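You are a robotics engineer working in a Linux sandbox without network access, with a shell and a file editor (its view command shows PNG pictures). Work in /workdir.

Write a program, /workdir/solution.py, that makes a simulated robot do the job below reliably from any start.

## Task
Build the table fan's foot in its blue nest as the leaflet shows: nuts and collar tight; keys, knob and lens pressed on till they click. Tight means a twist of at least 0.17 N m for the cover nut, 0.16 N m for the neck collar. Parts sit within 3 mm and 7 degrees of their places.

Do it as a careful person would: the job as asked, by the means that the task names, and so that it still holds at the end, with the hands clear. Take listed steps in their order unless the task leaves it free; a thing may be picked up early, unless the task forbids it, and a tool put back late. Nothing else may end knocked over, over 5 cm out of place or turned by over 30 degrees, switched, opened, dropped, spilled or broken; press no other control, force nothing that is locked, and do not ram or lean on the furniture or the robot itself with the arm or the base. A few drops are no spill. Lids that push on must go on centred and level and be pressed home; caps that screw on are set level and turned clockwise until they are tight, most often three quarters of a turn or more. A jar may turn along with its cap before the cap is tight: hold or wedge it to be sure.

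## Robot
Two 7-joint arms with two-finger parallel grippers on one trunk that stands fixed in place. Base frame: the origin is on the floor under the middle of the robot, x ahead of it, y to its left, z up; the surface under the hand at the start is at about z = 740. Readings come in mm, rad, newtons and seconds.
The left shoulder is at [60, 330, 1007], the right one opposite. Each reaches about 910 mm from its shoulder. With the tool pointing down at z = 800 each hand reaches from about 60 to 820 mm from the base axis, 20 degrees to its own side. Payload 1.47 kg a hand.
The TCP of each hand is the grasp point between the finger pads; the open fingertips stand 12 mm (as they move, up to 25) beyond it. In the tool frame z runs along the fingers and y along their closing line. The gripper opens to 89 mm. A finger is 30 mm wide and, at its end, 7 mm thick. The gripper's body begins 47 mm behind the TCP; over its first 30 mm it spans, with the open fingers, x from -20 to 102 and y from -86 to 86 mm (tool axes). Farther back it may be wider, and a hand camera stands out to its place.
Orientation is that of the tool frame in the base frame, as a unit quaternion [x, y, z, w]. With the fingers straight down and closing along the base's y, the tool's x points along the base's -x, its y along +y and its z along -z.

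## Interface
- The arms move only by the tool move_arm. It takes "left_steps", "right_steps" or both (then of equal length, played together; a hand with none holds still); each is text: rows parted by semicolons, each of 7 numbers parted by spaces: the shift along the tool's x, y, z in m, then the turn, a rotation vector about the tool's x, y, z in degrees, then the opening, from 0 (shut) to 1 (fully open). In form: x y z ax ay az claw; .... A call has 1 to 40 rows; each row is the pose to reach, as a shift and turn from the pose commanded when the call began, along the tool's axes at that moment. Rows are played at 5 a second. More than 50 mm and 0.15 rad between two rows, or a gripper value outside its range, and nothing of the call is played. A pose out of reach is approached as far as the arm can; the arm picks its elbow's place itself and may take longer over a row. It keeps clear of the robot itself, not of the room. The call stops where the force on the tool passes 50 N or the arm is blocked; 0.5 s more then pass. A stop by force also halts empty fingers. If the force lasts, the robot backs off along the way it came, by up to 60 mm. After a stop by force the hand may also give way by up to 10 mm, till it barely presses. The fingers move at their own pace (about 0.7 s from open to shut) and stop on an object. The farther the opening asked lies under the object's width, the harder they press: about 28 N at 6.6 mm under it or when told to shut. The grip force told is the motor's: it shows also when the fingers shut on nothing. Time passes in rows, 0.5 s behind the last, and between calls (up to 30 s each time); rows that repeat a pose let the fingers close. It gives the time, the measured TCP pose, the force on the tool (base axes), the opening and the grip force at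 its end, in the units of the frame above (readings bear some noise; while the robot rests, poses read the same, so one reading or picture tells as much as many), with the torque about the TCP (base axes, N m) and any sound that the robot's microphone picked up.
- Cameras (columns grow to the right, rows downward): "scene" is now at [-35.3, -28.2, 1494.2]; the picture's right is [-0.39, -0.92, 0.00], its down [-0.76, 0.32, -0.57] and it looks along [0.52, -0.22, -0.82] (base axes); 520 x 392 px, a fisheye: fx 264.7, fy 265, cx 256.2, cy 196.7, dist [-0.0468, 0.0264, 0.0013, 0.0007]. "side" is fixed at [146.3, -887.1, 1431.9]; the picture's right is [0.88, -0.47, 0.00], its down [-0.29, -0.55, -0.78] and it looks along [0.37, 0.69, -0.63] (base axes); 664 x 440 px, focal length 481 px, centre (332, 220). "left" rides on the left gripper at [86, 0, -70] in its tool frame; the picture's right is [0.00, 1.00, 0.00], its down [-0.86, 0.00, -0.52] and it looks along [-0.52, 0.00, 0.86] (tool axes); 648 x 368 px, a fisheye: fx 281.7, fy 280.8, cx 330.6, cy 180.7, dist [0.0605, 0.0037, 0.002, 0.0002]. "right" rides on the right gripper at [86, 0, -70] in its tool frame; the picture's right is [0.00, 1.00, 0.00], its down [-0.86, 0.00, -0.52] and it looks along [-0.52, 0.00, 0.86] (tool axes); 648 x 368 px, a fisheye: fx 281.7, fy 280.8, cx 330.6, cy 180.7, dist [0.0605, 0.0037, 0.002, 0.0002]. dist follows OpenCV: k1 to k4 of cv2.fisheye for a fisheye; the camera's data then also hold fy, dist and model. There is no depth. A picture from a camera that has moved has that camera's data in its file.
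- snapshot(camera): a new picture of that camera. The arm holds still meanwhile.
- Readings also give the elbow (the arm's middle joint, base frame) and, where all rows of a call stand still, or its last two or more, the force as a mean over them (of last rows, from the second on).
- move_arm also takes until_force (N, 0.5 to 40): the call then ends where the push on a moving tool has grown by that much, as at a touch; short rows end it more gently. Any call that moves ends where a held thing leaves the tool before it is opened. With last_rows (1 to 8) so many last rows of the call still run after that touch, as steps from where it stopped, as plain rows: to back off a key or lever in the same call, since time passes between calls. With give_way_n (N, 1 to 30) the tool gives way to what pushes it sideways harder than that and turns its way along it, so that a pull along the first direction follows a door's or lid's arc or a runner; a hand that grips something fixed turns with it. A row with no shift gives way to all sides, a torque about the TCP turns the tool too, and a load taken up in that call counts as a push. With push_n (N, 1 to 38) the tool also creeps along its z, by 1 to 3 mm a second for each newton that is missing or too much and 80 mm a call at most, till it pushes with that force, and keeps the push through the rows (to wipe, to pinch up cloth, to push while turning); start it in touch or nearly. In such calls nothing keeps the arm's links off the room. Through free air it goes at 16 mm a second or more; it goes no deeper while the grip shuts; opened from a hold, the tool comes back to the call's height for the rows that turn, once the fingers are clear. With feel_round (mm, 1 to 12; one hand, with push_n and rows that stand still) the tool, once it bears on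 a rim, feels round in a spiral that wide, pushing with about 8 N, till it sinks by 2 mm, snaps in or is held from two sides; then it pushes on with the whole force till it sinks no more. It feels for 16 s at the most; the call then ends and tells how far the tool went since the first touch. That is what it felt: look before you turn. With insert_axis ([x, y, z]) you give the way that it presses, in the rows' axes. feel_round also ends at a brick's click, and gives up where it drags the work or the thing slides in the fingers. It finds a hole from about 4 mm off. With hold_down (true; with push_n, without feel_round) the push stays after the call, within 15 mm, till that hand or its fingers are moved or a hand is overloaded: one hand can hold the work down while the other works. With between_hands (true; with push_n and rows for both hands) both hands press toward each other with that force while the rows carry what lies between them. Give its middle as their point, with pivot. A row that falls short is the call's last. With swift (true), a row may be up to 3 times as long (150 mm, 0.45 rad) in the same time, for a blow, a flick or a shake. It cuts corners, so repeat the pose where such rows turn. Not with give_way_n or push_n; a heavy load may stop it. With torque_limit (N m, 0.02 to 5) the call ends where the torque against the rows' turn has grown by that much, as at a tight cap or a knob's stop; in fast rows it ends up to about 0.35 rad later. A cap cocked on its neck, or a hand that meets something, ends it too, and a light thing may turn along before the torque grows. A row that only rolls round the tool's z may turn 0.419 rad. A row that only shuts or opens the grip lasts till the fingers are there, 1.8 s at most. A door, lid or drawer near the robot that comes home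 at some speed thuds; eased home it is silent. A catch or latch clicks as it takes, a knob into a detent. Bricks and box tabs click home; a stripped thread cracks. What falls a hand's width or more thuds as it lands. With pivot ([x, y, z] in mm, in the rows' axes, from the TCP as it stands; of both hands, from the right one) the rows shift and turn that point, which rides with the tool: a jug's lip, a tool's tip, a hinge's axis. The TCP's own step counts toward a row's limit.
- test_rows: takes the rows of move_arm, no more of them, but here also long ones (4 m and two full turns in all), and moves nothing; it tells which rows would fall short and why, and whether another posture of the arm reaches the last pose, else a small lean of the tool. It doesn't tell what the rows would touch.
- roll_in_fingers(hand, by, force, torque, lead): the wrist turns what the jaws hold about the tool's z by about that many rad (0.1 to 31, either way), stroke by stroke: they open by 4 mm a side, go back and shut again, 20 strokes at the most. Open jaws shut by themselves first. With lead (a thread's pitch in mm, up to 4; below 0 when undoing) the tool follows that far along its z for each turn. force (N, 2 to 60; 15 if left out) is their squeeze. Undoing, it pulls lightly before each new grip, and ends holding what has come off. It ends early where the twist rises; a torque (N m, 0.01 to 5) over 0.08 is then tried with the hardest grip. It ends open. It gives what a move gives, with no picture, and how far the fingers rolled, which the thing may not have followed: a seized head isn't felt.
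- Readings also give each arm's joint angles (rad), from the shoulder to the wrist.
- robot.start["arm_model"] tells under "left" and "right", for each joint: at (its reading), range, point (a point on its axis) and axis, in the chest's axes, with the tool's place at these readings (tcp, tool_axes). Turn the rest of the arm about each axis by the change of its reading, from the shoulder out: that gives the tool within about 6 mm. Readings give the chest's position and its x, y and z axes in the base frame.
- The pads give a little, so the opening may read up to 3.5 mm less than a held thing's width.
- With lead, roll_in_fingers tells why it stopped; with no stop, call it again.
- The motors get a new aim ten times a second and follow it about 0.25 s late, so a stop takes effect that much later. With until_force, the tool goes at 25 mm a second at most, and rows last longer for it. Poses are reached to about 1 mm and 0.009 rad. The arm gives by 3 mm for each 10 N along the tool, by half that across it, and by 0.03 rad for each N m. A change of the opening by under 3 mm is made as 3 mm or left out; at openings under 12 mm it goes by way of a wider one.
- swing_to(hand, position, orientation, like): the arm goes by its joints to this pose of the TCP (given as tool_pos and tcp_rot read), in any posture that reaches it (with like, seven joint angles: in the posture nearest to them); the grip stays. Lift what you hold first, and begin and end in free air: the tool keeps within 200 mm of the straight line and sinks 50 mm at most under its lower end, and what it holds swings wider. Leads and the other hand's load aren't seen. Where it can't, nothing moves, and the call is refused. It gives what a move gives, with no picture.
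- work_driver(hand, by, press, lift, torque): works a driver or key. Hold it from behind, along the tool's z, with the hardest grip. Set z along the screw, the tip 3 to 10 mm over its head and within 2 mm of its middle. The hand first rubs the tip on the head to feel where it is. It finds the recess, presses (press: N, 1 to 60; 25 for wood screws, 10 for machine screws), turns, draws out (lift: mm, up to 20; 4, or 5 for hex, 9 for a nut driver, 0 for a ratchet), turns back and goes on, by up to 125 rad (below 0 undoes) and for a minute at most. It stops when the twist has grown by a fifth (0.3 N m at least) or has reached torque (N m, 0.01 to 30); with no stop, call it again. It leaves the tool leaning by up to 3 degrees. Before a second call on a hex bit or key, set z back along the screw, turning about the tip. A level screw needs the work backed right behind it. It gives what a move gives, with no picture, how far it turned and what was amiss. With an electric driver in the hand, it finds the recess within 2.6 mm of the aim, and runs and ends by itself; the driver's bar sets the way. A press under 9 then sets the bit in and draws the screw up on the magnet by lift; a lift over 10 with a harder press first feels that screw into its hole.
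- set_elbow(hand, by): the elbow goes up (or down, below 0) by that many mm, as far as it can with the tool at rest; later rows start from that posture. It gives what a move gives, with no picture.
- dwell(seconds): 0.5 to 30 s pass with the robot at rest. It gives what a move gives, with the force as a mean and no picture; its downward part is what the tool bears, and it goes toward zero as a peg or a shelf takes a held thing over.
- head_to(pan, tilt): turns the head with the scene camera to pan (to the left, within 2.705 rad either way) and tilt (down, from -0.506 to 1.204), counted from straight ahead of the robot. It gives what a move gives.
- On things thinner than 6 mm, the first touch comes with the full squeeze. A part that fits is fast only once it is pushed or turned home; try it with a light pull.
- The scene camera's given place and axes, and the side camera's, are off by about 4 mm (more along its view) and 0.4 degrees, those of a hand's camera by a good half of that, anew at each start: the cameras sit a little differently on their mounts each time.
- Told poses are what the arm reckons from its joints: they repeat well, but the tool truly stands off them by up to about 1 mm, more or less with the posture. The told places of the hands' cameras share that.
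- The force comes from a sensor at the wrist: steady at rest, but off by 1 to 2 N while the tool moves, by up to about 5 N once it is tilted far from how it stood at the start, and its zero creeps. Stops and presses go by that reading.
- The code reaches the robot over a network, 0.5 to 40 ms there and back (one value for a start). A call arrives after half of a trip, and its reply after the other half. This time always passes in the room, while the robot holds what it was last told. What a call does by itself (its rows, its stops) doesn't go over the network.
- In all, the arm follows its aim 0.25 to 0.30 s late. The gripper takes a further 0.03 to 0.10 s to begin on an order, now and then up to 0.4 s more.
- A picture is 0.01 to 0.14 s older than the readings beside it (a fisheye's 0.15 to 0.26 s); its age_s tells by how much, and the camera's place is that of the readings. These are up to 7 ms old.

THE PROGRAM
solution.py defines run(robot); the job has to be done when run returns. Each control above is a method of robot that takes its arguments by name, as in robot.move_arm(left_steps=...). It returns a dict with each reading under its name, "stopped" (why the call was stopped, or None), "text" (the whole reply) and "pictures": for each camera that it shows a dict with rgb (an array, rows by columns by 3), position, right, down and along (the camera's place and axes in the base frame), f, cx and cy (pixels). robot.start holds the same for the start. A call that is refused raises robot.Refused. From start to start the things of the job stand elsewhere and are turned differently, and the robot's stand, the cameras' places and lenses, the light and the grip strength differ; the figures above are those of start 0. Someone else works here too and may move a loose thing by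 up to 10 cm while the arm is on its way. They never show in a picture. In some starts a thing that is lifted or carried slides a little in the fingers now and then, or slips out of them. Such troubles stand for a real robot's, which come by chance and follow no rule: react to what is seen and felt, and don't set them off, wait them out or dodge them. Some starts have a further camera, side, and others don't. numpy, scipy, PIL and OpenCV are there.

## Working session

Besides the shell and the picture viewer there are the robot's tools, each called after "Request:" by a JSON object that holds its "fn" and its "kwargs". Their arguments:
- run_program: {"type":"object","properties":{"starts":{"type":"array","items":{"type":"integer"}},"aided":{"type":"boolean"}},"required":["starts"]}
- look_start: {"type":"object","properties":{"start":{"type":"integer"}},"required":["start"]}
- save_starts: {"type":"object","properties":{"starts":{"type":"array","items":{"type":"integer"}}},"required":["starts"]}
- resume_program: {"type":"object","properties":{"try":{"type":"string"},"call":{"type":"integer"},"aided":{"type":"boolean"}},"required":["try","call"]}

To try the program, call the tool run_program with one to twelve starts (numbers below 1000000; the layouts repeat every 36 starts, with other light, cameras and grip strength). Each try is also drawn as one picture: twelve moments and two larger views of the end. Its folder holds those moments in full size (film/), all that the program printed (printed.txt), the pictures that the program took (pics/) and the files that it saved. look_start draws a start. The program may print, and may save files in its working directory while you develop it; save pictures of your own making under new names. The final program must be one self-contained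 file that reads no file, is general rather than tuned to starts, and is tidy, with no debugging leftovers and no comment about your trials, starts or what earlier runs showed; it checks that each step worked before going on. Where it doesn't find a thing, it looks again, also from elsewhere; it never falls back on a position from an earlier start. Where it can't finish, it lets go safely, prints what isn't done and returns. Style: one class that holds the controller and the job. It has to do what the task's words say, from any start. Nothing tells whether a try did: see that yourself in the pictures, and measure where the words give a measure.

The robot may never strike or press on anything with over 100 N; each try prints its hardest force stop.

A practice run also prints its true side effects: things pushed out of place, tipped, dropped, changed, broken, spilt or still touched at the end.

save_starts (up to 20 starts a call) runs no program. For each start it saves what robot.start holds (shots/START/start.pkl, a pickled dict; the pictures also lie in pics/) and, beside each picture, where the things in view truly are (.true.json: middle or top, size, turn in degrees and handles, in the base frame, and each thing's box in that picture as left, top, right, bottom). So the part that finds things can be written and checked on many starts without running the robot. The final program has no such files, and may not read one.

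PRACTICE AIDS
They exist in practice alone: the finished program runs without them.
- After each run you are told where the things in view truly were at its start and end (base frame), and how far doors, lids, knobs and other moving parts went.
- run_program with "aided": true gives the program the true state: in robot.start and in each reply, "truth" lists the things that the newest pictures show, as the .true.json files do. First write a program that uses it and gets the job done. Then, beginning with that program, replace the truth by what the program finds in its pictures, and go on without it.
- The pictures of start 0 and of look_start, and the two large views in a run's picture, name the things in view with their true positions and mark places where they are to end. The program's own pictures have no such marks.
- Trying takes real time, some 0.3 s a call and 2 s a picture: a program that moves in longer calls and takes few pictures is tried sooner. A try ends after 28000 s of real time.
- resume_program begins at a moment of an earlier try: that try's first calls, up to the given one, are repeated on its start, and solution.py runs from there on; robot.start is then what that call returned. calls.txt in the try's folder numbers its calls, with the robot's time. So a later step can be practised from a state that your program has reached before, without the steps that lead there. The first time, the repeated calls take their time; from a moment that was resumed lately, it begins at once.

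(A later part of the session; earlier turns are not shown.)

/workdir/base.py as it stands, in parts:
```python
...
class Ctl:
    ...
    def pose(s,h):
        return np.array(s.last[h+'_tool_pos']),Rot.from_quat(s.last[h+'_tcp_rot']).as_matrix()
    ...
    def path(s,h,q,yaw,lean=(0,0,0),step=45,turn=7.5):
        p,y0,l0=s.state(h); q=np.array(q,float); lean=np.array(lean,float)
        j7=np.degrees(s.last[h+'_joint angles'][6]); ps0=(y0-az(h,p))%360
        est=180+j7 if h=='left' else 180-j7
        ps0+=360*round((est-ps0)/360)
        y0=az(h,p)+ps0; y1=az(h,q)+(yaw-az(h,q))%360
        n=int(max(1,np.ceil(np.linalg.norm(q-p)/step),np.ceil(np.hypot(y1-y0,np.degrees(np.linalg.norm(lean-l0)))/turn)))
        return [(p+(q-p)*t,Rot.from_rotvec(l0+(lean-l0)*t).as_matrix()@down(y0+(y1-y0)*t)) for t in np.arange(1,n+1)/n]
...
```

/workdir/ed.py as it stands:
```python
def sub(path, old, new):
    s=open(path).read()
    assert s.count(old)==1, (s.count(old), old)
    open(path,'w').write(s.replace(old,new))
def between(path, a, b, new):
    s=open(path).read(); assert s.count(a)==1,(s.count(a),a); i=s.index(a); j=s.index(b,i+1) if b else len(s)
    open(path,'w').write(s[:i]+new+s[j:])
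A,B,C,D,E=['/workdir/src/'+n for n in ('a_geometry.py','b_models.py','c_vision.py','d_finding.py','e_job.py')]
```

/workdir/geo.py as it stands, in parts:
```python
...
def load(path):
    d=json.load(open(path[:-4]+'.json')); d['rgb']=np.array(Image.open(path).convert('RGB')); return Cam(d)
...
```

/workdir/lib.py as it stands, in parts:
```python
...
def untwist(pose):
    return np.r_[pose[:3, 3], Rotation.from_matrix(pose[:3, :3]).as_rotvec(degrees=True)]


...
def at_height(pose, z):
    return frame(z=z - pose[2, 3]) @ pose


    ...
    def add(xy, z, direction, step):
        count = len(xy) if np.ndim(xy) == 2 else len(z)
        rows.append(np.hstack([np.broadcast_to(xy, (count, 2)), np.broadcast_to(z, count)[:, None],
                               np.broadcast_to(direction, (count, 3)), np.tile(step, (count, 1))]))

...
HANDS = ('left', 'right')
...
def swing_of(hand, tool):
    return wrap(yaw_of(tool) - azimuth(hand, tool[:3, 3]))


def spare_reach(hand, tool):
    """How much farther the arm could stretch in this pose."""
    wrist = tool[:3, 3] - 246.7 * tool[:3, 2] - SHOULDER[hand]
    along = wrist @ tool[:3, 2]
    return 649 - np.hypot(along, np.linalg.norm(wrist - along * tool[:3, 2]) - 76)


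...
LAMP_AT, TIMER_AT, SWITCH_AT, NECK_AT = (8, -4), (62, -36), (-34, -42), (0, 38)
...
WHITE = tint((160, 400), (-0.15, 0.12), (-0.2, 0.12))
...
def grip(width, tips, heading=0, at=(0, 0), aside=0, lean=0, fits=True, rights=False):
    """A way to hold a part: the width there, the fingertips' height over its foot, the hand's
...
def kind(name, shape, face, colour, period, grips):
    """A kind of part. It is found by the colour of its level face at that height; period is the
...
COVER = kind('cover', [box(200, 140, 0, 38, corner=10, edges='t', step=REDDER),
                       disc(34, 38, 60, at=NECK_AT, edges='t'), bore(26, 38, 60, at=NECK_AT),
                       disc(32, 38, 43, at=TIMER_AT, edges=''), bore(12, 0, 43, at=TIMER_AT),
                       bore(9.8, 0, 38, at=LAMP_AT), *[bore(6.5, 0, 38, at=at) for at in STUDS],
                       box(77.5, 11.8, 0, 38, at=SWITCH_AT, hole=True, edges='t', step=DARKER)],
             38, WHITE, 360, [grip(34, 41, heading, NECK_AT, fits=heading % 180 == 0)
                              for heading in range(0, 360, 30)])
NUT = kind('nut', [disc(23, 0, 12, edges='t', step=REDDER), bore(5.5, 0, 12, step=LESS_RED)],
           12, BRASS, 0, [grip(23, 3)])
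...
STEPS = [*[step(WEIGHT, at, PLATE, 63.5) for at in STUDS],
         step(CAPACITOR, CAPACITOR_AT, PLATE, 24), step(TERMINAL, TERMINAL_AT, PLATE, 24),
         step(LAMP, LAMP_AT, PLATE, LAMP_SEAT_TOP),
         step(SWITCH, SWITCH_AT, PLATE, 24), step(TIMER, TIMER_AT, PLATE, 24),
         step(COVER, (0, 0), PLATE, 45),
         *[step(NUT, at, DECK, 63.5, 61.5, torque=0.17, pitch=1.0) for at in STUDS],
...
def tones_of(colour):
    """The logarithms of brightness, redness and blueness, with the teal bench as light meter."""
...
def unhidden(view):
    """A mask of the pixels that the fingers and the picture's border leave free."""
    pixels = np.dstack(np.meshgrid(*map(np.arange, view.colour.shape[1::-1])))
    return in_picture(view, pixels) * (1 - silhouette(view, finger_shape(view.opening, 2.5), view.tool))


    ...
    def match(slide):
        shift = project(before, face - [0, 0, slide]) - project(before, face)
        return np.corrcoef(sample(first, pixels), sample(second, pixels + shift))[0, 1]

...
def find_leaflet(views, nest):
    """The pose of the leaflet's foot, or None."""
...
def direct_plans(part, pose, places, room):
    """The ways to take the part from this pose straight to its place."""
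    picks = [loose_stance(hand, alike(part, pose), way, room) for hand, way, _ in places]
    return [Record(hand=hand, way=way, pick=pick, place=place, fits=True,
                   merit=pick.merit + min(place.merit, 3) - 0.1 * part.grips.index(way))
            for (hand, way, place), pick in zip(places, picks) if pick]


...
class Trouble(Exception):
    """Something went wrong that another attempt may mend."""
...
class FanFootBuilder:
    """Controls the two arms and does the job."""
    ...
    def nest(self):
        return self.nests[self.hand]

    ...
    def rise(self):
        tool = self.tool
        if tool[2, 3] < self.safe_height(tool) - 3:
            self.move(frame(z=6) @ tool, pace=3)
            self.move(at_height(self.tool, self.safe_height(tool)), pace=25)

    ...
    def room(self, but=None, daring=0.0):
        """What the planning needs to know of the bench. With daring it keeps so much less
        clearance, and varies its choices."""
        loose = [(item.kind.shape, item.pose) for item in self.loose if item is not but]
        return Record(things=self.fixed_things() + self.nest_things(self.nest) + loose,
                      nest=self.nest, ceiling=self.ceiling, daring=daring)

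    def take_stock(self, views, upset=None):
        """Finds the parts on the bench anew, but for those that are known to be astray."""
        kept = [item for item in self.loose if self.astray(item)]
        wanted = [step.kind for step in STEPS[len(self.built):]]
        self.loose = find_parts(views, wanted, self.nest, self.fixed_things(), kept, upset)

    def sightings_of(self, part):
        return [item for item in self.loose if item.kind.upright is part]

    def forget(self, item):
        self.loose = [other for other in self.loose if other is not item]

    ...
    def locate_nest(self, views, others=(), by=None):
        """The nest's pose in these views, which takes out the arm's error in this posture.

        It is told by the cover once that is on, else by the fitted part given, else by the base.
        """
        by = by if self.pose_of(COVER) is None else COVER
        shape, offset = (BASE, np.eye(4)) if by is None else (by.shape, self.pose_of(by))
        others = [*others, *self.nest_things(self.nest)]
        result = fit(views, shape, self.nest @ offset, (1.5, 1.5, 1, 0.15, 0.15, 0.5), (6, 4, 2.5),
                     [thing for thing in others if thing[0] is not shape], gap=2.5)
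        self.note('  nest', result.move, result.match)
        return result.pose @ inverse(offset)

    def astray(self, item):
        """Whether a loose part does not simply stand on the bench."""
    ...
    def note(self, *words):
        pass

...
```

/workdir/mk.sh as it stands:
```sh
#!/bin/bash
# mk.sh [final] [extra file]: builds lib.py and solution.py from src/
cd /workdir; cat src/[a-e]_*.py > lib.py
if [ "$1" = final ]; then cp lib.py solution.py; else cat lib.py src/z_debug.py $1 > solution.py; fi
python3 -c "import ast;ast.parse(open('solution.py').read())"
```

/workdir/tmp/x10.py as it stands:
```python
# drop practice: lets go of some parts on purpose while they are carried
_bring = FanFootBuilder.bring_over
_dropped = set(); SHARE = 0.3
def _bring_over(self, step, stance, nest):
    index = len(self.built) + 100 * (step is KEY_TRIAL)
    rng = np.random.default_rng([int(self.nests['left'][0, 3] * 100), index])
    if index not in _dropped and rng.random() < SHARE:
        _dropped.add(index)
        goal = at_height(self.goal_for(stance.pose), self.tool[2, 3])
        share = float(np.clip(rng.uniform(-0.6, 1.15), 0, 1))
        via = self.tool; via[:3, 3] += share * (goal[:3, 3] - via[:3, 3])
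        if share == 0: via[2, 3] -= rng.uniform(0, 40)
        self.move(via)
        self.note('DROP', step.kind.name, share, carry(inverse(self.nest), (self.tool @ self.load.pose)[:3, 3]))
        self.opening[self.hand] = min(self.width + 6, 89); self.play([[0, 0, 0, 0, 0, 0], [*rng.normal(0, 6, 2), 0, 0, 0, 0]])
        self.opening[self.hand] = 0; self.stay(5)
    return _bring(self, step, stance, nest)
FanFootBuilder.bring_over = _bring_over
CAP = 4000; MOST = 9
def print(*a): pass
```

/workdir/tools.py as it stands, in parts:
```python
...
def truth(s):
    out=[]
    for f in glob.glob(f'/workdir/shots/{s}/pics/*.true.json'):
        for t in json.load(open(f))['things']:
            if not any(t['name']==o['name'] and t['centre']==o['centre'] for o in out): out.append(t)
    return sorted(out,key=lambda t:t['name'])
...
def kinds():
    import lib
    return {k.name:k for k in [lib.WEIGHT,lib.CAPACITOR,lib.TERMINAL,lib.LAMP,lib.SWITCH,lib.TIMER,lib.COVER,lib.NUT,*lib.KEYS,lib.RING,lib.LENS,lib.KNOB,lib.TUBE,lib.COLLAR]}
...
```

```bash
cd /workdir && grep -l "found{" tmp/*.py *.py; cat tools.py; cat tmp/r1.py; for s in $(seq 0 35); do echo -n "$s: "; ls -d runs/*_start$s runs/*_start$((s+36)) runs/*_start$((s+72)) 2>/dev/null | sed 's/runs.//; s/_start.*//' | tr '\n' ' '; echo; done | tr '\n' ';'
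```

```text
tmp/p1.py
tmp/t11.py
t5.py
t6.py
t7.py
t9.py
import json,glob,pickle,numpy as np,cv2
from PIL import Image
def truth(s):
    out=[]
    for f in glob.glob(f'/workdir/shots/{s}/pics/*.true.json'):
        for t in json.load(open(f))['things']:
            if not any(t['name']==o['name'] and t['centre']==o['centre'] for o in out): out.append(t)
    return sorted(out,key=lambda t:t['name'])
def sheet(ims,cols,out='/workdir/tmp/a.png',labels=None):
    ims=[np.array(m) for m in ims]; h=max(m.shape[0] for m in ims); w=max(m.shape[1] for m in ims)
    W=np.zeros((h*((len(ims)+cols-1)//cols),w*cols,3),np.uint8)
    for i,m in enumerate(ims):
        if m.ndim==2: m=np.dstack([m]*3)
        m=np.ascontiguousarray(m.clip(0,255).astype(np.uint8))
        if labels: cv2.putText(m,str(labels[i]),(3,13),0,.45,(255,255,0),1,cv2.LINE_AA)
        W[h*(i//cols):h*(i//cols)+m.shape[0],w*(i%cols):w*(i%cols)+m.shape[1]]=m
    Image.fromarray(W).save(out)
def pics(run): return [f for f in sorted(glob.glob(f'/workdir/runs/{run}*/pics/*.png')) if '/000_' not in f]
def gam(m,g=.6): return (255*(np.asarray(m)/255.)**g).astype(np.uint8)
def views_of(folder):
    import lib
    D=pickle.load(open(f'{folder}/log.pkl','rb'))
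    P=[f for f in sorted(glob.glob(f'{folder}/pics/*.png'),key=lambda f:int(f.split('/')[-1].split('_')[0])) if '/000_' not in f and ('left' in f or 'right' in f)]
    out=[]
    for f,m in zip(P,D['log']):
        rgb=np.array(Image.open(f).convert('RGB'))
        c=cv2.GaussianBlur(rgb.astype(np.float32),(0,0),0.7); v=lib.Record(**{**m,"rgb":rgb,"file":f,"colour":c,"tones":lib.tones_of(c)})
        if 'calibrate' in m['where']: v=lib.remounted(v,D['mount'][m['hand']])
        out.append(v)
    return out,D
SURVEYS={int(f.split('start')[-1]):f for f in glob.glob('/workdir/runs/00[89]_start*')}
def crop(v,pose,shape=None,r=40,zoom=4,g=.7,zc=10):
    import lib
    c=lib.project(v,lib.carry(pose,[0,0,zc])); x0,y0=int(c[0]-r),int(c[1]-r)
    m=cv2.warpAffine(gam(v.rgb,g),np.array([[zoom,0,-x0*zoom+0.],[0,zoom,-y0*zoom]]),(2*r*zoom,2*r*zoom),flags=cv2.INTER_CUBIC)
    if shape is not None:
        eye=v.pose[:3,3]; rows=lib.edges_of(shape,lib.carry(lib.inverse(pose),eye),2.5); P=lib.carry(pose,rows[:,:3]); P=P[lib.in_sight(P,eye,[(shape,pose),(lib.finger_shape(v.opening,.8),v.tool)])]
        for q in (lib.project(v,P)-[x0,y0])*zoom: cv2.circle(m,(int(round(q[0])),int(round(q[1]))),1,(255,0,0),-1)
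    return m
def kinds():
    import lib
    return {k.name:k for k in [lib.WEIGHT,lib.CAPACITOR,lib.TERMINAL,lib.LAMP,lib.SWITCH,lib.TIMER,lib.COVER,lib.NUT,*lib.KEYS,lib.RING,lib.LENS,lib.KNOB,lib.TUBE,lib.COLLAR]}
def looks(pattern='*'):
    return [l for f in sorted(glob.glob(f'/workdir/tmp/looks_{pattern}.pkl')) for l in pickle.load(open(f,'rb'))]
def look_views(l):
    import lib
    out=[]
    for m in l['views']:
        rgb=cv2.imdecode(m['png'],1); c=cv2.GaussianBlur(rgb.astype(np.float32),(0,0),0.7)
        v=lib.Record(**m,rgb=rgb,colour=c,tones=lib.tones_of(c)); v.mask=lib.unhidden(v); out.append(v)
    return out
import sys,time; sys.path.insert(0,'/workdir')
from tools import *
from lib import *
np.set_printoptions(suppress=True,precision=1,linewidth=200)
K=kinds()
def builder_at(run,t):
    V,D=views_of('/workdir/runs/'+run); S=[v for v in V if 'sweep' in v.where][:12]
    for v in S: v.mask=unhidden(v)
    v=min(V,key=lambda v:abs(v.time-t)); b=FanFootBuilder(Record(start={})); b.nests=D['nest']; b.hand=v.hand; b.leaflet=find_leaflet(S,b.nest)
    b.built=[Record(kind=K[n],pose=p) for n,p in v.built]; b.loose=[Record(kind=K[n],pose=p,sure=True) for n,p in v.loose]
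    return b,V
if __name__=='__main__':
    b,V=builder_at('031_start30',412); k=WEIGHT.postures[1]; room=b.room(); places=stances_in_nest(WEIGHT,b.nest@STEPS[1].seat,room)
    for pose in (frame(525,-350.3,739.8,170.1),frame(524.6,-355,739.8,170.4),frame(525.1,-346.4,739.8,169.9)):
        for way in k.grips:
            if way.rights:
                st=loose_stance('right',[pose],way,room); print(way.lean,reaches('right',pose@way.hold),round(clearance(carry(pose@way.hold,hand_points(way.width,way.width+7)),room.things),1),st and st.merit)
                if st: print('  ',(lambda s:s and untwist(s.pose))(stance_to_set_down('right',WEIGHT,pose,once_lifted(k,way)[1],places,room)))
0: 003 004 005 006 007 015 019 023 026 ;1: 009 026 ;2: 009 010 011 012 013 014 018 026 ;3: 009 015 019 023 026 ;4: 009 026 ;5: 009 026 ;6: 009 026 ;7: 009 015 019 023 026 ;8: 009 026 ;9: 009 026 ;10: 009 010 014 018 018 026 ;11: 009 026 ;12: 009 010 012 014 019 023 029 032 033 ;13: 016 017 029 033 ;14: 008 027 028 033 ;15: 016 029 033 ;16: 016 018 018 029 033 ;17: 016 018 029 033 ;18: 016 018 029 033 ;19: 016 019 023 029 030 033 ;20: 016 017 018 029 033 ;21: 016 029 033 ;22: 016 017 019 023 033 ;23: 016 018 029 033 ;24: 016 017 019 023 031 ;25: 016 019 021 022 023 024 031 ;26: 017 018 031 ;27: 017 019 023 025 031 ;28: 017 018 031 ;29: 017 031 ;30: 017 018 031 ;31: 017 019 023 031 ;32: 017 019 023 031 ;33: 017 019 023 031 ;34: ;35: 008 ;
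```

```bash
cd /workdir && cat > tmp/mkfound.py <<'E'
import sys,os; sys.path.insert(0,'/workdir')
from tools import *; from lib import *
import lib
from multiprocessing import Pool
def one(s):
    F=sorted(f for k in (s,s+36,s+72,s+108,s+144) for f in glob.glob(f'/workdir/runs/*_start{k}') if int(f.split('/')[-1][:3])>=23 and os.path.exists(f+'/log.pkl'))
    if not F: return print(s,'none')
    folder=F[-1]; D=pickle.load(open(folder+'/log.pkl','rb'))
    P=[f for f in sorted(glob.glob(f'{folder}/pics/*.png'),key=lambda f:int(f.split('/')[-1].split('_')[0])) if '/000_' not in f and ('left' in f or 'right' in f)]
    S=[]
    for f,m in zip(P,D['log']):
        if 'sweep' in m['where'] and len(S)<12:
            rgb=np.array(Image.open(f).convert('RGB')); c=cv2.GaussianBlur(rgb.astype(np.float32),(0,0),0.7); v=Record(**{**m,'colour':c,'tones':tones_of(c)}); v.mask=unhidden(v); S.append(v)
    b=FanFootBuilder(Record(start={})); b.nests=D['nest']; b.hand='left'; b.leaflet=find_leaflet(S,b.nest); b.take_stock(S)
    pickle.dump(dict(nest=b.nest,leaflet=b.leaflet,parts=[(i.kind.name,i.pose) for i in b.loose]),open(f'/workdir/tmp/found{s}.pkl','wb')); print(s,len(b.loose),end='; ',flush=True)
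with Pool(2) as p: p.map(one,[s for s in range(36) if not os.path.exists(f'/workdir/tmp/found{s}.pkl')],1)
E
export OMP_NUM_THREADS=1; time python3 tmp/mkfound.py
cat > tmp/p2.py <<'E'
import sys,time; sys.path.insert(0,'/workdir')
from tools import *; from lib import *
K=kinds(); np.set_printoptions(suppress=True,precision=1)
for s in (14,23):
    D=pickle.load(open(f'/workdir/tmp/found{s}.pkl','rb'))
    b=FanFootBuilder(Record(start={})); b.nests={h:D['nest'] for h in HANDS}; b.leaflet=D['leaflet']; b.hand='left'
    b.loose=[Record(kind=K[n],pose=p,sure=True) for n,p in D['parts']]
    for st in STEPS[:7]: b.forget(b.sightings_of(st.kind)[0]); b.built.append(Record(kind=st.kind,pose=st.seat))
    it=b.sightings_of(COVER)[0]; room=b.room(it); seat=b.nest@STEPS[7].seat
    print(s,untwist(b.nest),untwist(b.leaflet),[(i.kind.name[:4],*i.pose[:2,3].round().tolist()) for i in b.loose])
    for h in HANDS:
        for w in COVER.grips:
            t=seat@w.hold; t2=at_height(seat,room.ceiling)@w.hold; t3=at_height(it.pose,room.ceiling)@w.hold
            if w.heading%90==0: print(h,w.heading,round(spare_reach(h,t)),round(spare_reach(h,t2)),round(swing_of(h,t)),'| pick',round(spare_reach(h,t3)),round(swing_of(h,t3)))
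E
python3 tmp/p2.py
```

```text
13 19; 0 19; 16 19; 15 19; 18 19; 17 19; 19 19; 20 19; 21 19; 22 19; 23 19; 24 19; 25 19; 26 19; 27 19; 28 19; 29 19; 30 19; 31 19; 32 19; 33 19; 34 none
14 [585.3 100.3 739.5   0.    0.  -89.8] [840.3 -10.7 739.5   0.    0.   -3. ] [('nut', 456.0, 244.0), ('nut', 636.0, 326.0), ('red ', 689.0, 220.0), ('coll', 457.0, -234.0), ('tube', 783.0, -2.0), ('whit', 579.0, -60.0), ('blue', 437.0, 167.0), ('cove', 643.0, -238.0), ('yell', 716.0, 30.0), ('lens', 449.0, 62.0), ('knob', 631.0, -81.0), ('trim', 490.0, -122.0)]
left 0 113 100 -68 | pick -133 -60
left 90 113 100 22 | pick -133 30
left 180 113 100 112 | pick -133 120
left 270 113 100 -158 | pick -133 -150
right 0 13 2 -127 | pick 83 -111
right 90 13 2 -37 | pick 83 -21
right 180 13 2 53 | pick 83 69
right 270 13 2 143 | pick 83 159
23 [584.8  99.5 739.9  -0.   -0.  -90. ] [845.8  81.5 739.9   0.    0.    1.5] [('nut', 484.0, 544.0), ('yell', 481.0, 335.0), ('nut', 475.0, 464.0), ('whit', 726.0, 28.0), ('blue', 709.0, 304.0), ('red ', 419.0, 267.0), ('trim', 536.0, -88.0), ('coll', 716.0, -33.0), ('cove', 745.0, -189.0), ('tube', 448.0, -177.0), ('knob', 598.0, -264.0), ('lens', 595.0, -94.0)]
left 0 113 100 -68 | pick -177 -55
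left 90 113 100 22 | pick -177 35
left 180 113 100 112 | pick -177 125
left 270 113 100 -158 | pick -177 -145
right 0 14 3 -127 | pick -25 -101
right 90 14 3 -37 | pick -25 -11
right 180 14 3 53 | pick -25 79
right 270 14 3 143 | pick -25 169
real	2m21.946s
user	4m19.336s
sys	0m8.804s
```

```bash
cd /workdir && python3 - <<'E'
from ed import *
sub(B,"""             38, WHITE, 360, [grip(34, 41, heading, NECK_AT, fits=heading % 180 == 0)
                              for heading in range(0, 360, 30)])""",
"""             38, WHITE, 360,
             [*[grip(34, 41, heading, NECK_AT, fits=heading % 180 == 0) for heading in range(0, 360, 30)],
              *[grip(34, 41 + lean / 6, heading, NECK_AT, -6, lean) for lean in (12, 24) for heading in (0, 180)]])""")
sub(D,"- 0.1 * part.grips.index(way))","- 0.1 * part.grips.index(way) - way.lean / 4)")
sub('/workdir/tmp/x10.py',"        _dropped.add(index)\n","        _dropped.add(index); self.rise()\n")
E
./mk.sh; export OMP_NUM_THREADS=1; timeout 570 python3 tmp/p1.py 0 $(seq 13 33); grep -h " nest \[" runs/026*/notes.txt runs/033*/notes.txt | awk '{print $NF}' | sort -n | head -40 | tr '\n' ' '
```

```text
0 [ 535. -100.] t5 weigh:l0(74),R timer:l14(63),R
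14 [585. 100.] t3 weigh:l14(43),L weigh:l14(35),L lamp:l26(102),L red k:l0(16),L yello:l14(32),L tube:r26(128),L
13 [585. -50.] t13 weigh:l14(341),R switc:l26(48),L nut:l0(120),R
16 [535. -50.] t2 
17 [585.  -1.] t2 yello:r14(40),R blue :r26(54),L knob:r14(51),R
18 [584. -51.] t3 weigh:r26(104),R lamp:l14(35),L
15 [585. -50.] t16 weigh:l14(279),R switc:l14(77),L nut:l14(233),R blue :l26(94),R
20 [535. -50.] t1 weigh:l14(64),L
19 [534. -50.] t1 yello:r14(24),R blue :r0(13),R
21 [485. -50.] t1 
22 [585.  -1.] t4 switc:l38(43),L white:l26(28),L trim :r14(132),R knob:l0(51),L
23 [585.  99.] t3 weigh:l26(75),L cover:r14(9),R white:l14(38),L colla:l14(121),L
24 [535.  50.] t1 red k:l0(6),L
25 [535. -50.] t2 trim :r14(36),R
26 [535. -50.] t2 weigh:l14(123),L
27 [484.  -0.] t1 
29 [535. 100.] t2 trim :r14(27),R
28 [585. -50.] t26 switc:l14(49),L nut:l0(219),R
30 [586. -50.] t8 weigh:l0(104),R capac:l38(156),L termi:l14(103),L switc:l14(49),L nut:l0(32),R white:l38(146),L
31 [584.  50.] t3 weigh:l38(142),L termi:l14(57),L nut:l14(43),L
32 [536.   0.] t3 termi:l26(10),L nut:r14(32),R
33 [635. -50.] t13 weigh:l14(77),L weigh:l26(372),R capac:l0(218),R nut:l0(75),R white:r0(22),R yello:r26(119),R blue :r14(128),R trim :r14(56),R
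0.03 0.04 0.05 0.05 0.07 0.08 0.14 0.16 0.43 0.43 0.43 0.43 0.43 0.43 0.43 0.43 0.44 0.44 0.44 0.44 0.45 0.45 0.45 0.45 0.45 0.45 0.45 0.45 0.46 0.46 0.46 0.47 0.47 0.47 0.47 0.47 0.47 0.47 0.47 0.47 
```

```bash
cd /workdir && python3 - <<'E'
from ed import *
sub(E,"""        self.note('  nest', result.move, result.match)
""","""        self.note('  nest', result.move, result.match)
        if result.match < 0.25:
            raise Trouble('the foot does not look as it was left')
""")
import glob,re,numpy as np
for f in sorted(glob.glob('runs/02[36]*/notes.txt')):
    L=open(f).read().split('\n'); cur=None; out=[]
    for i,l in enumerate(L):
        m=re.match(r'\s*([\d.]+) #\d+ ([a-z ]+) (left|right) \{',l)
        if m: cur=m.group(2)
        if ' seen ' in l and ' seen ' not in L[i+1]:
            v=[float(x) for x in re.search(r'\[(.*?)\]',l).group(1).split()]
            if np.hypot(*v[:2])>6: out.append(f'{cur}@{l.split()[0]}:{np.hypot(*v[:2]):.0f}')
    print(f[5:16],out,end='; ')
E
./mk.sh
```

```text
023_start0/ []; 023_start12 []; 023_start19 []; 023_start22 []; 023_start24 []; 023_start25 []; 023_start27 []; 023_start3/ []; 023_start31 []; 023_start32 []; 023_start33 []; 023_start7/ []; 026_start72 []; 026_start73 []; 026_start74 []; 026_start75 []; 026_start76 []; 026_start77 []; 026_start78 []; 026_start79 []; 026_start80 []; 026_start81 []; 026_start82 []; 026_start83 []; # NOTES (development; not part of the solution)
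```

```bash
cd /workdir && python3 - <<'E'
from tools import *
for s in range(36):
    try: D=pickle.load(open(f'tmp/found{s}.pkl','rb'))
    except: continue
    P=np.array([p[:2,3] for n,p in D['parts']]); out=[]
    for t in truth(s):
        d=np.linalg.norm(P-np.array(t['centre'][:2])*(1000 if abs(t['centre'][0])<5 else 1),axis=1).min()
        if d>6: out.append(f"{t['name']}:{d:.0f}")
    if out: print(s,out,end='; ')
print([ (t['name'],np.round(t['centre']).tolist()) for t in truth(34)])
E
grep -c "is not where it was" runs/0[123]*/notes.txt | grep -v ":0" | tr '\n' ' '
```

```text
22 ['run capacitor:66']; [('clockwork timer', [776.0, 423.0, 766.0]), ('cover nut', [523.0, 442.0, 746.0]), ('cover nut', [693.0, 300.0, 746.0]), ('iron weight', [531.0, 309.0, 750.0]), ('iron weight', [427.0, 240.0, 750.0]), ('neck tube', [476.0, 68.0, 775.0]), ('piano key', [517.0, 250.0, 747.0]), ('piano key', [404.0, 53.0, 747.0]), ('piano key', [513.0, -92.0, 747.0]), ('piano key', [728.0, 95.0, 747.0]), ('pilot lamp', [666.0, 355.0, 763.0]), ('run capacitor', [715.0, 530.0, 756.0]), ('speed switch', [740.0, 167.0, 764.0]), ('terminal block', [427.0, 131.0, 749.0]), ('top cover', [671.0, -268.0, 770.0]), ('trim ring', [499.0, -202.0, 744.0])]
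runs/016_start18/notes.txt:1 runs/016_start23/notes.txt:7 runs/016_start24/notes.txt:1 runs/017_start27/notes.txt:3 runs/018_start10/notes.txt:1 runs/018_start16/notes.txt:1 runs/018_start46/notes.txt:1 runs/026_start82/notes.txt:3 runs/029_start16/notes.txt:7 runs/029_start19/notes.txt:5 runs/031_start27/notes.txt:2 runs/033_start13/notes.txt:1 runs/033_start22/notes.txt:1 
```

```bash
cd /workdir && ./mk.sh tmp/x10.py; tail -20 solution.py | head -9
```

```text
# drop practice: lets go of some parts on purpose while they are carried
_bring = FanFootBuilder.bring_over
_dropped = set(); SHARE = 0.3
def _bring_over(self, step, stance, nest):
    index = len(self.built) + 100 * (step is KEY_TRIAL)
    rng = np.random.default_rng([int(self.nests['left'][0, 3] * 100), index])
    if index not in _dropped and rng.random() < SHARE:
        _dropped.add(index); self.rise()
        goal = at_height(self.goal_for(stance.pose), self.tool[2, 3])
```

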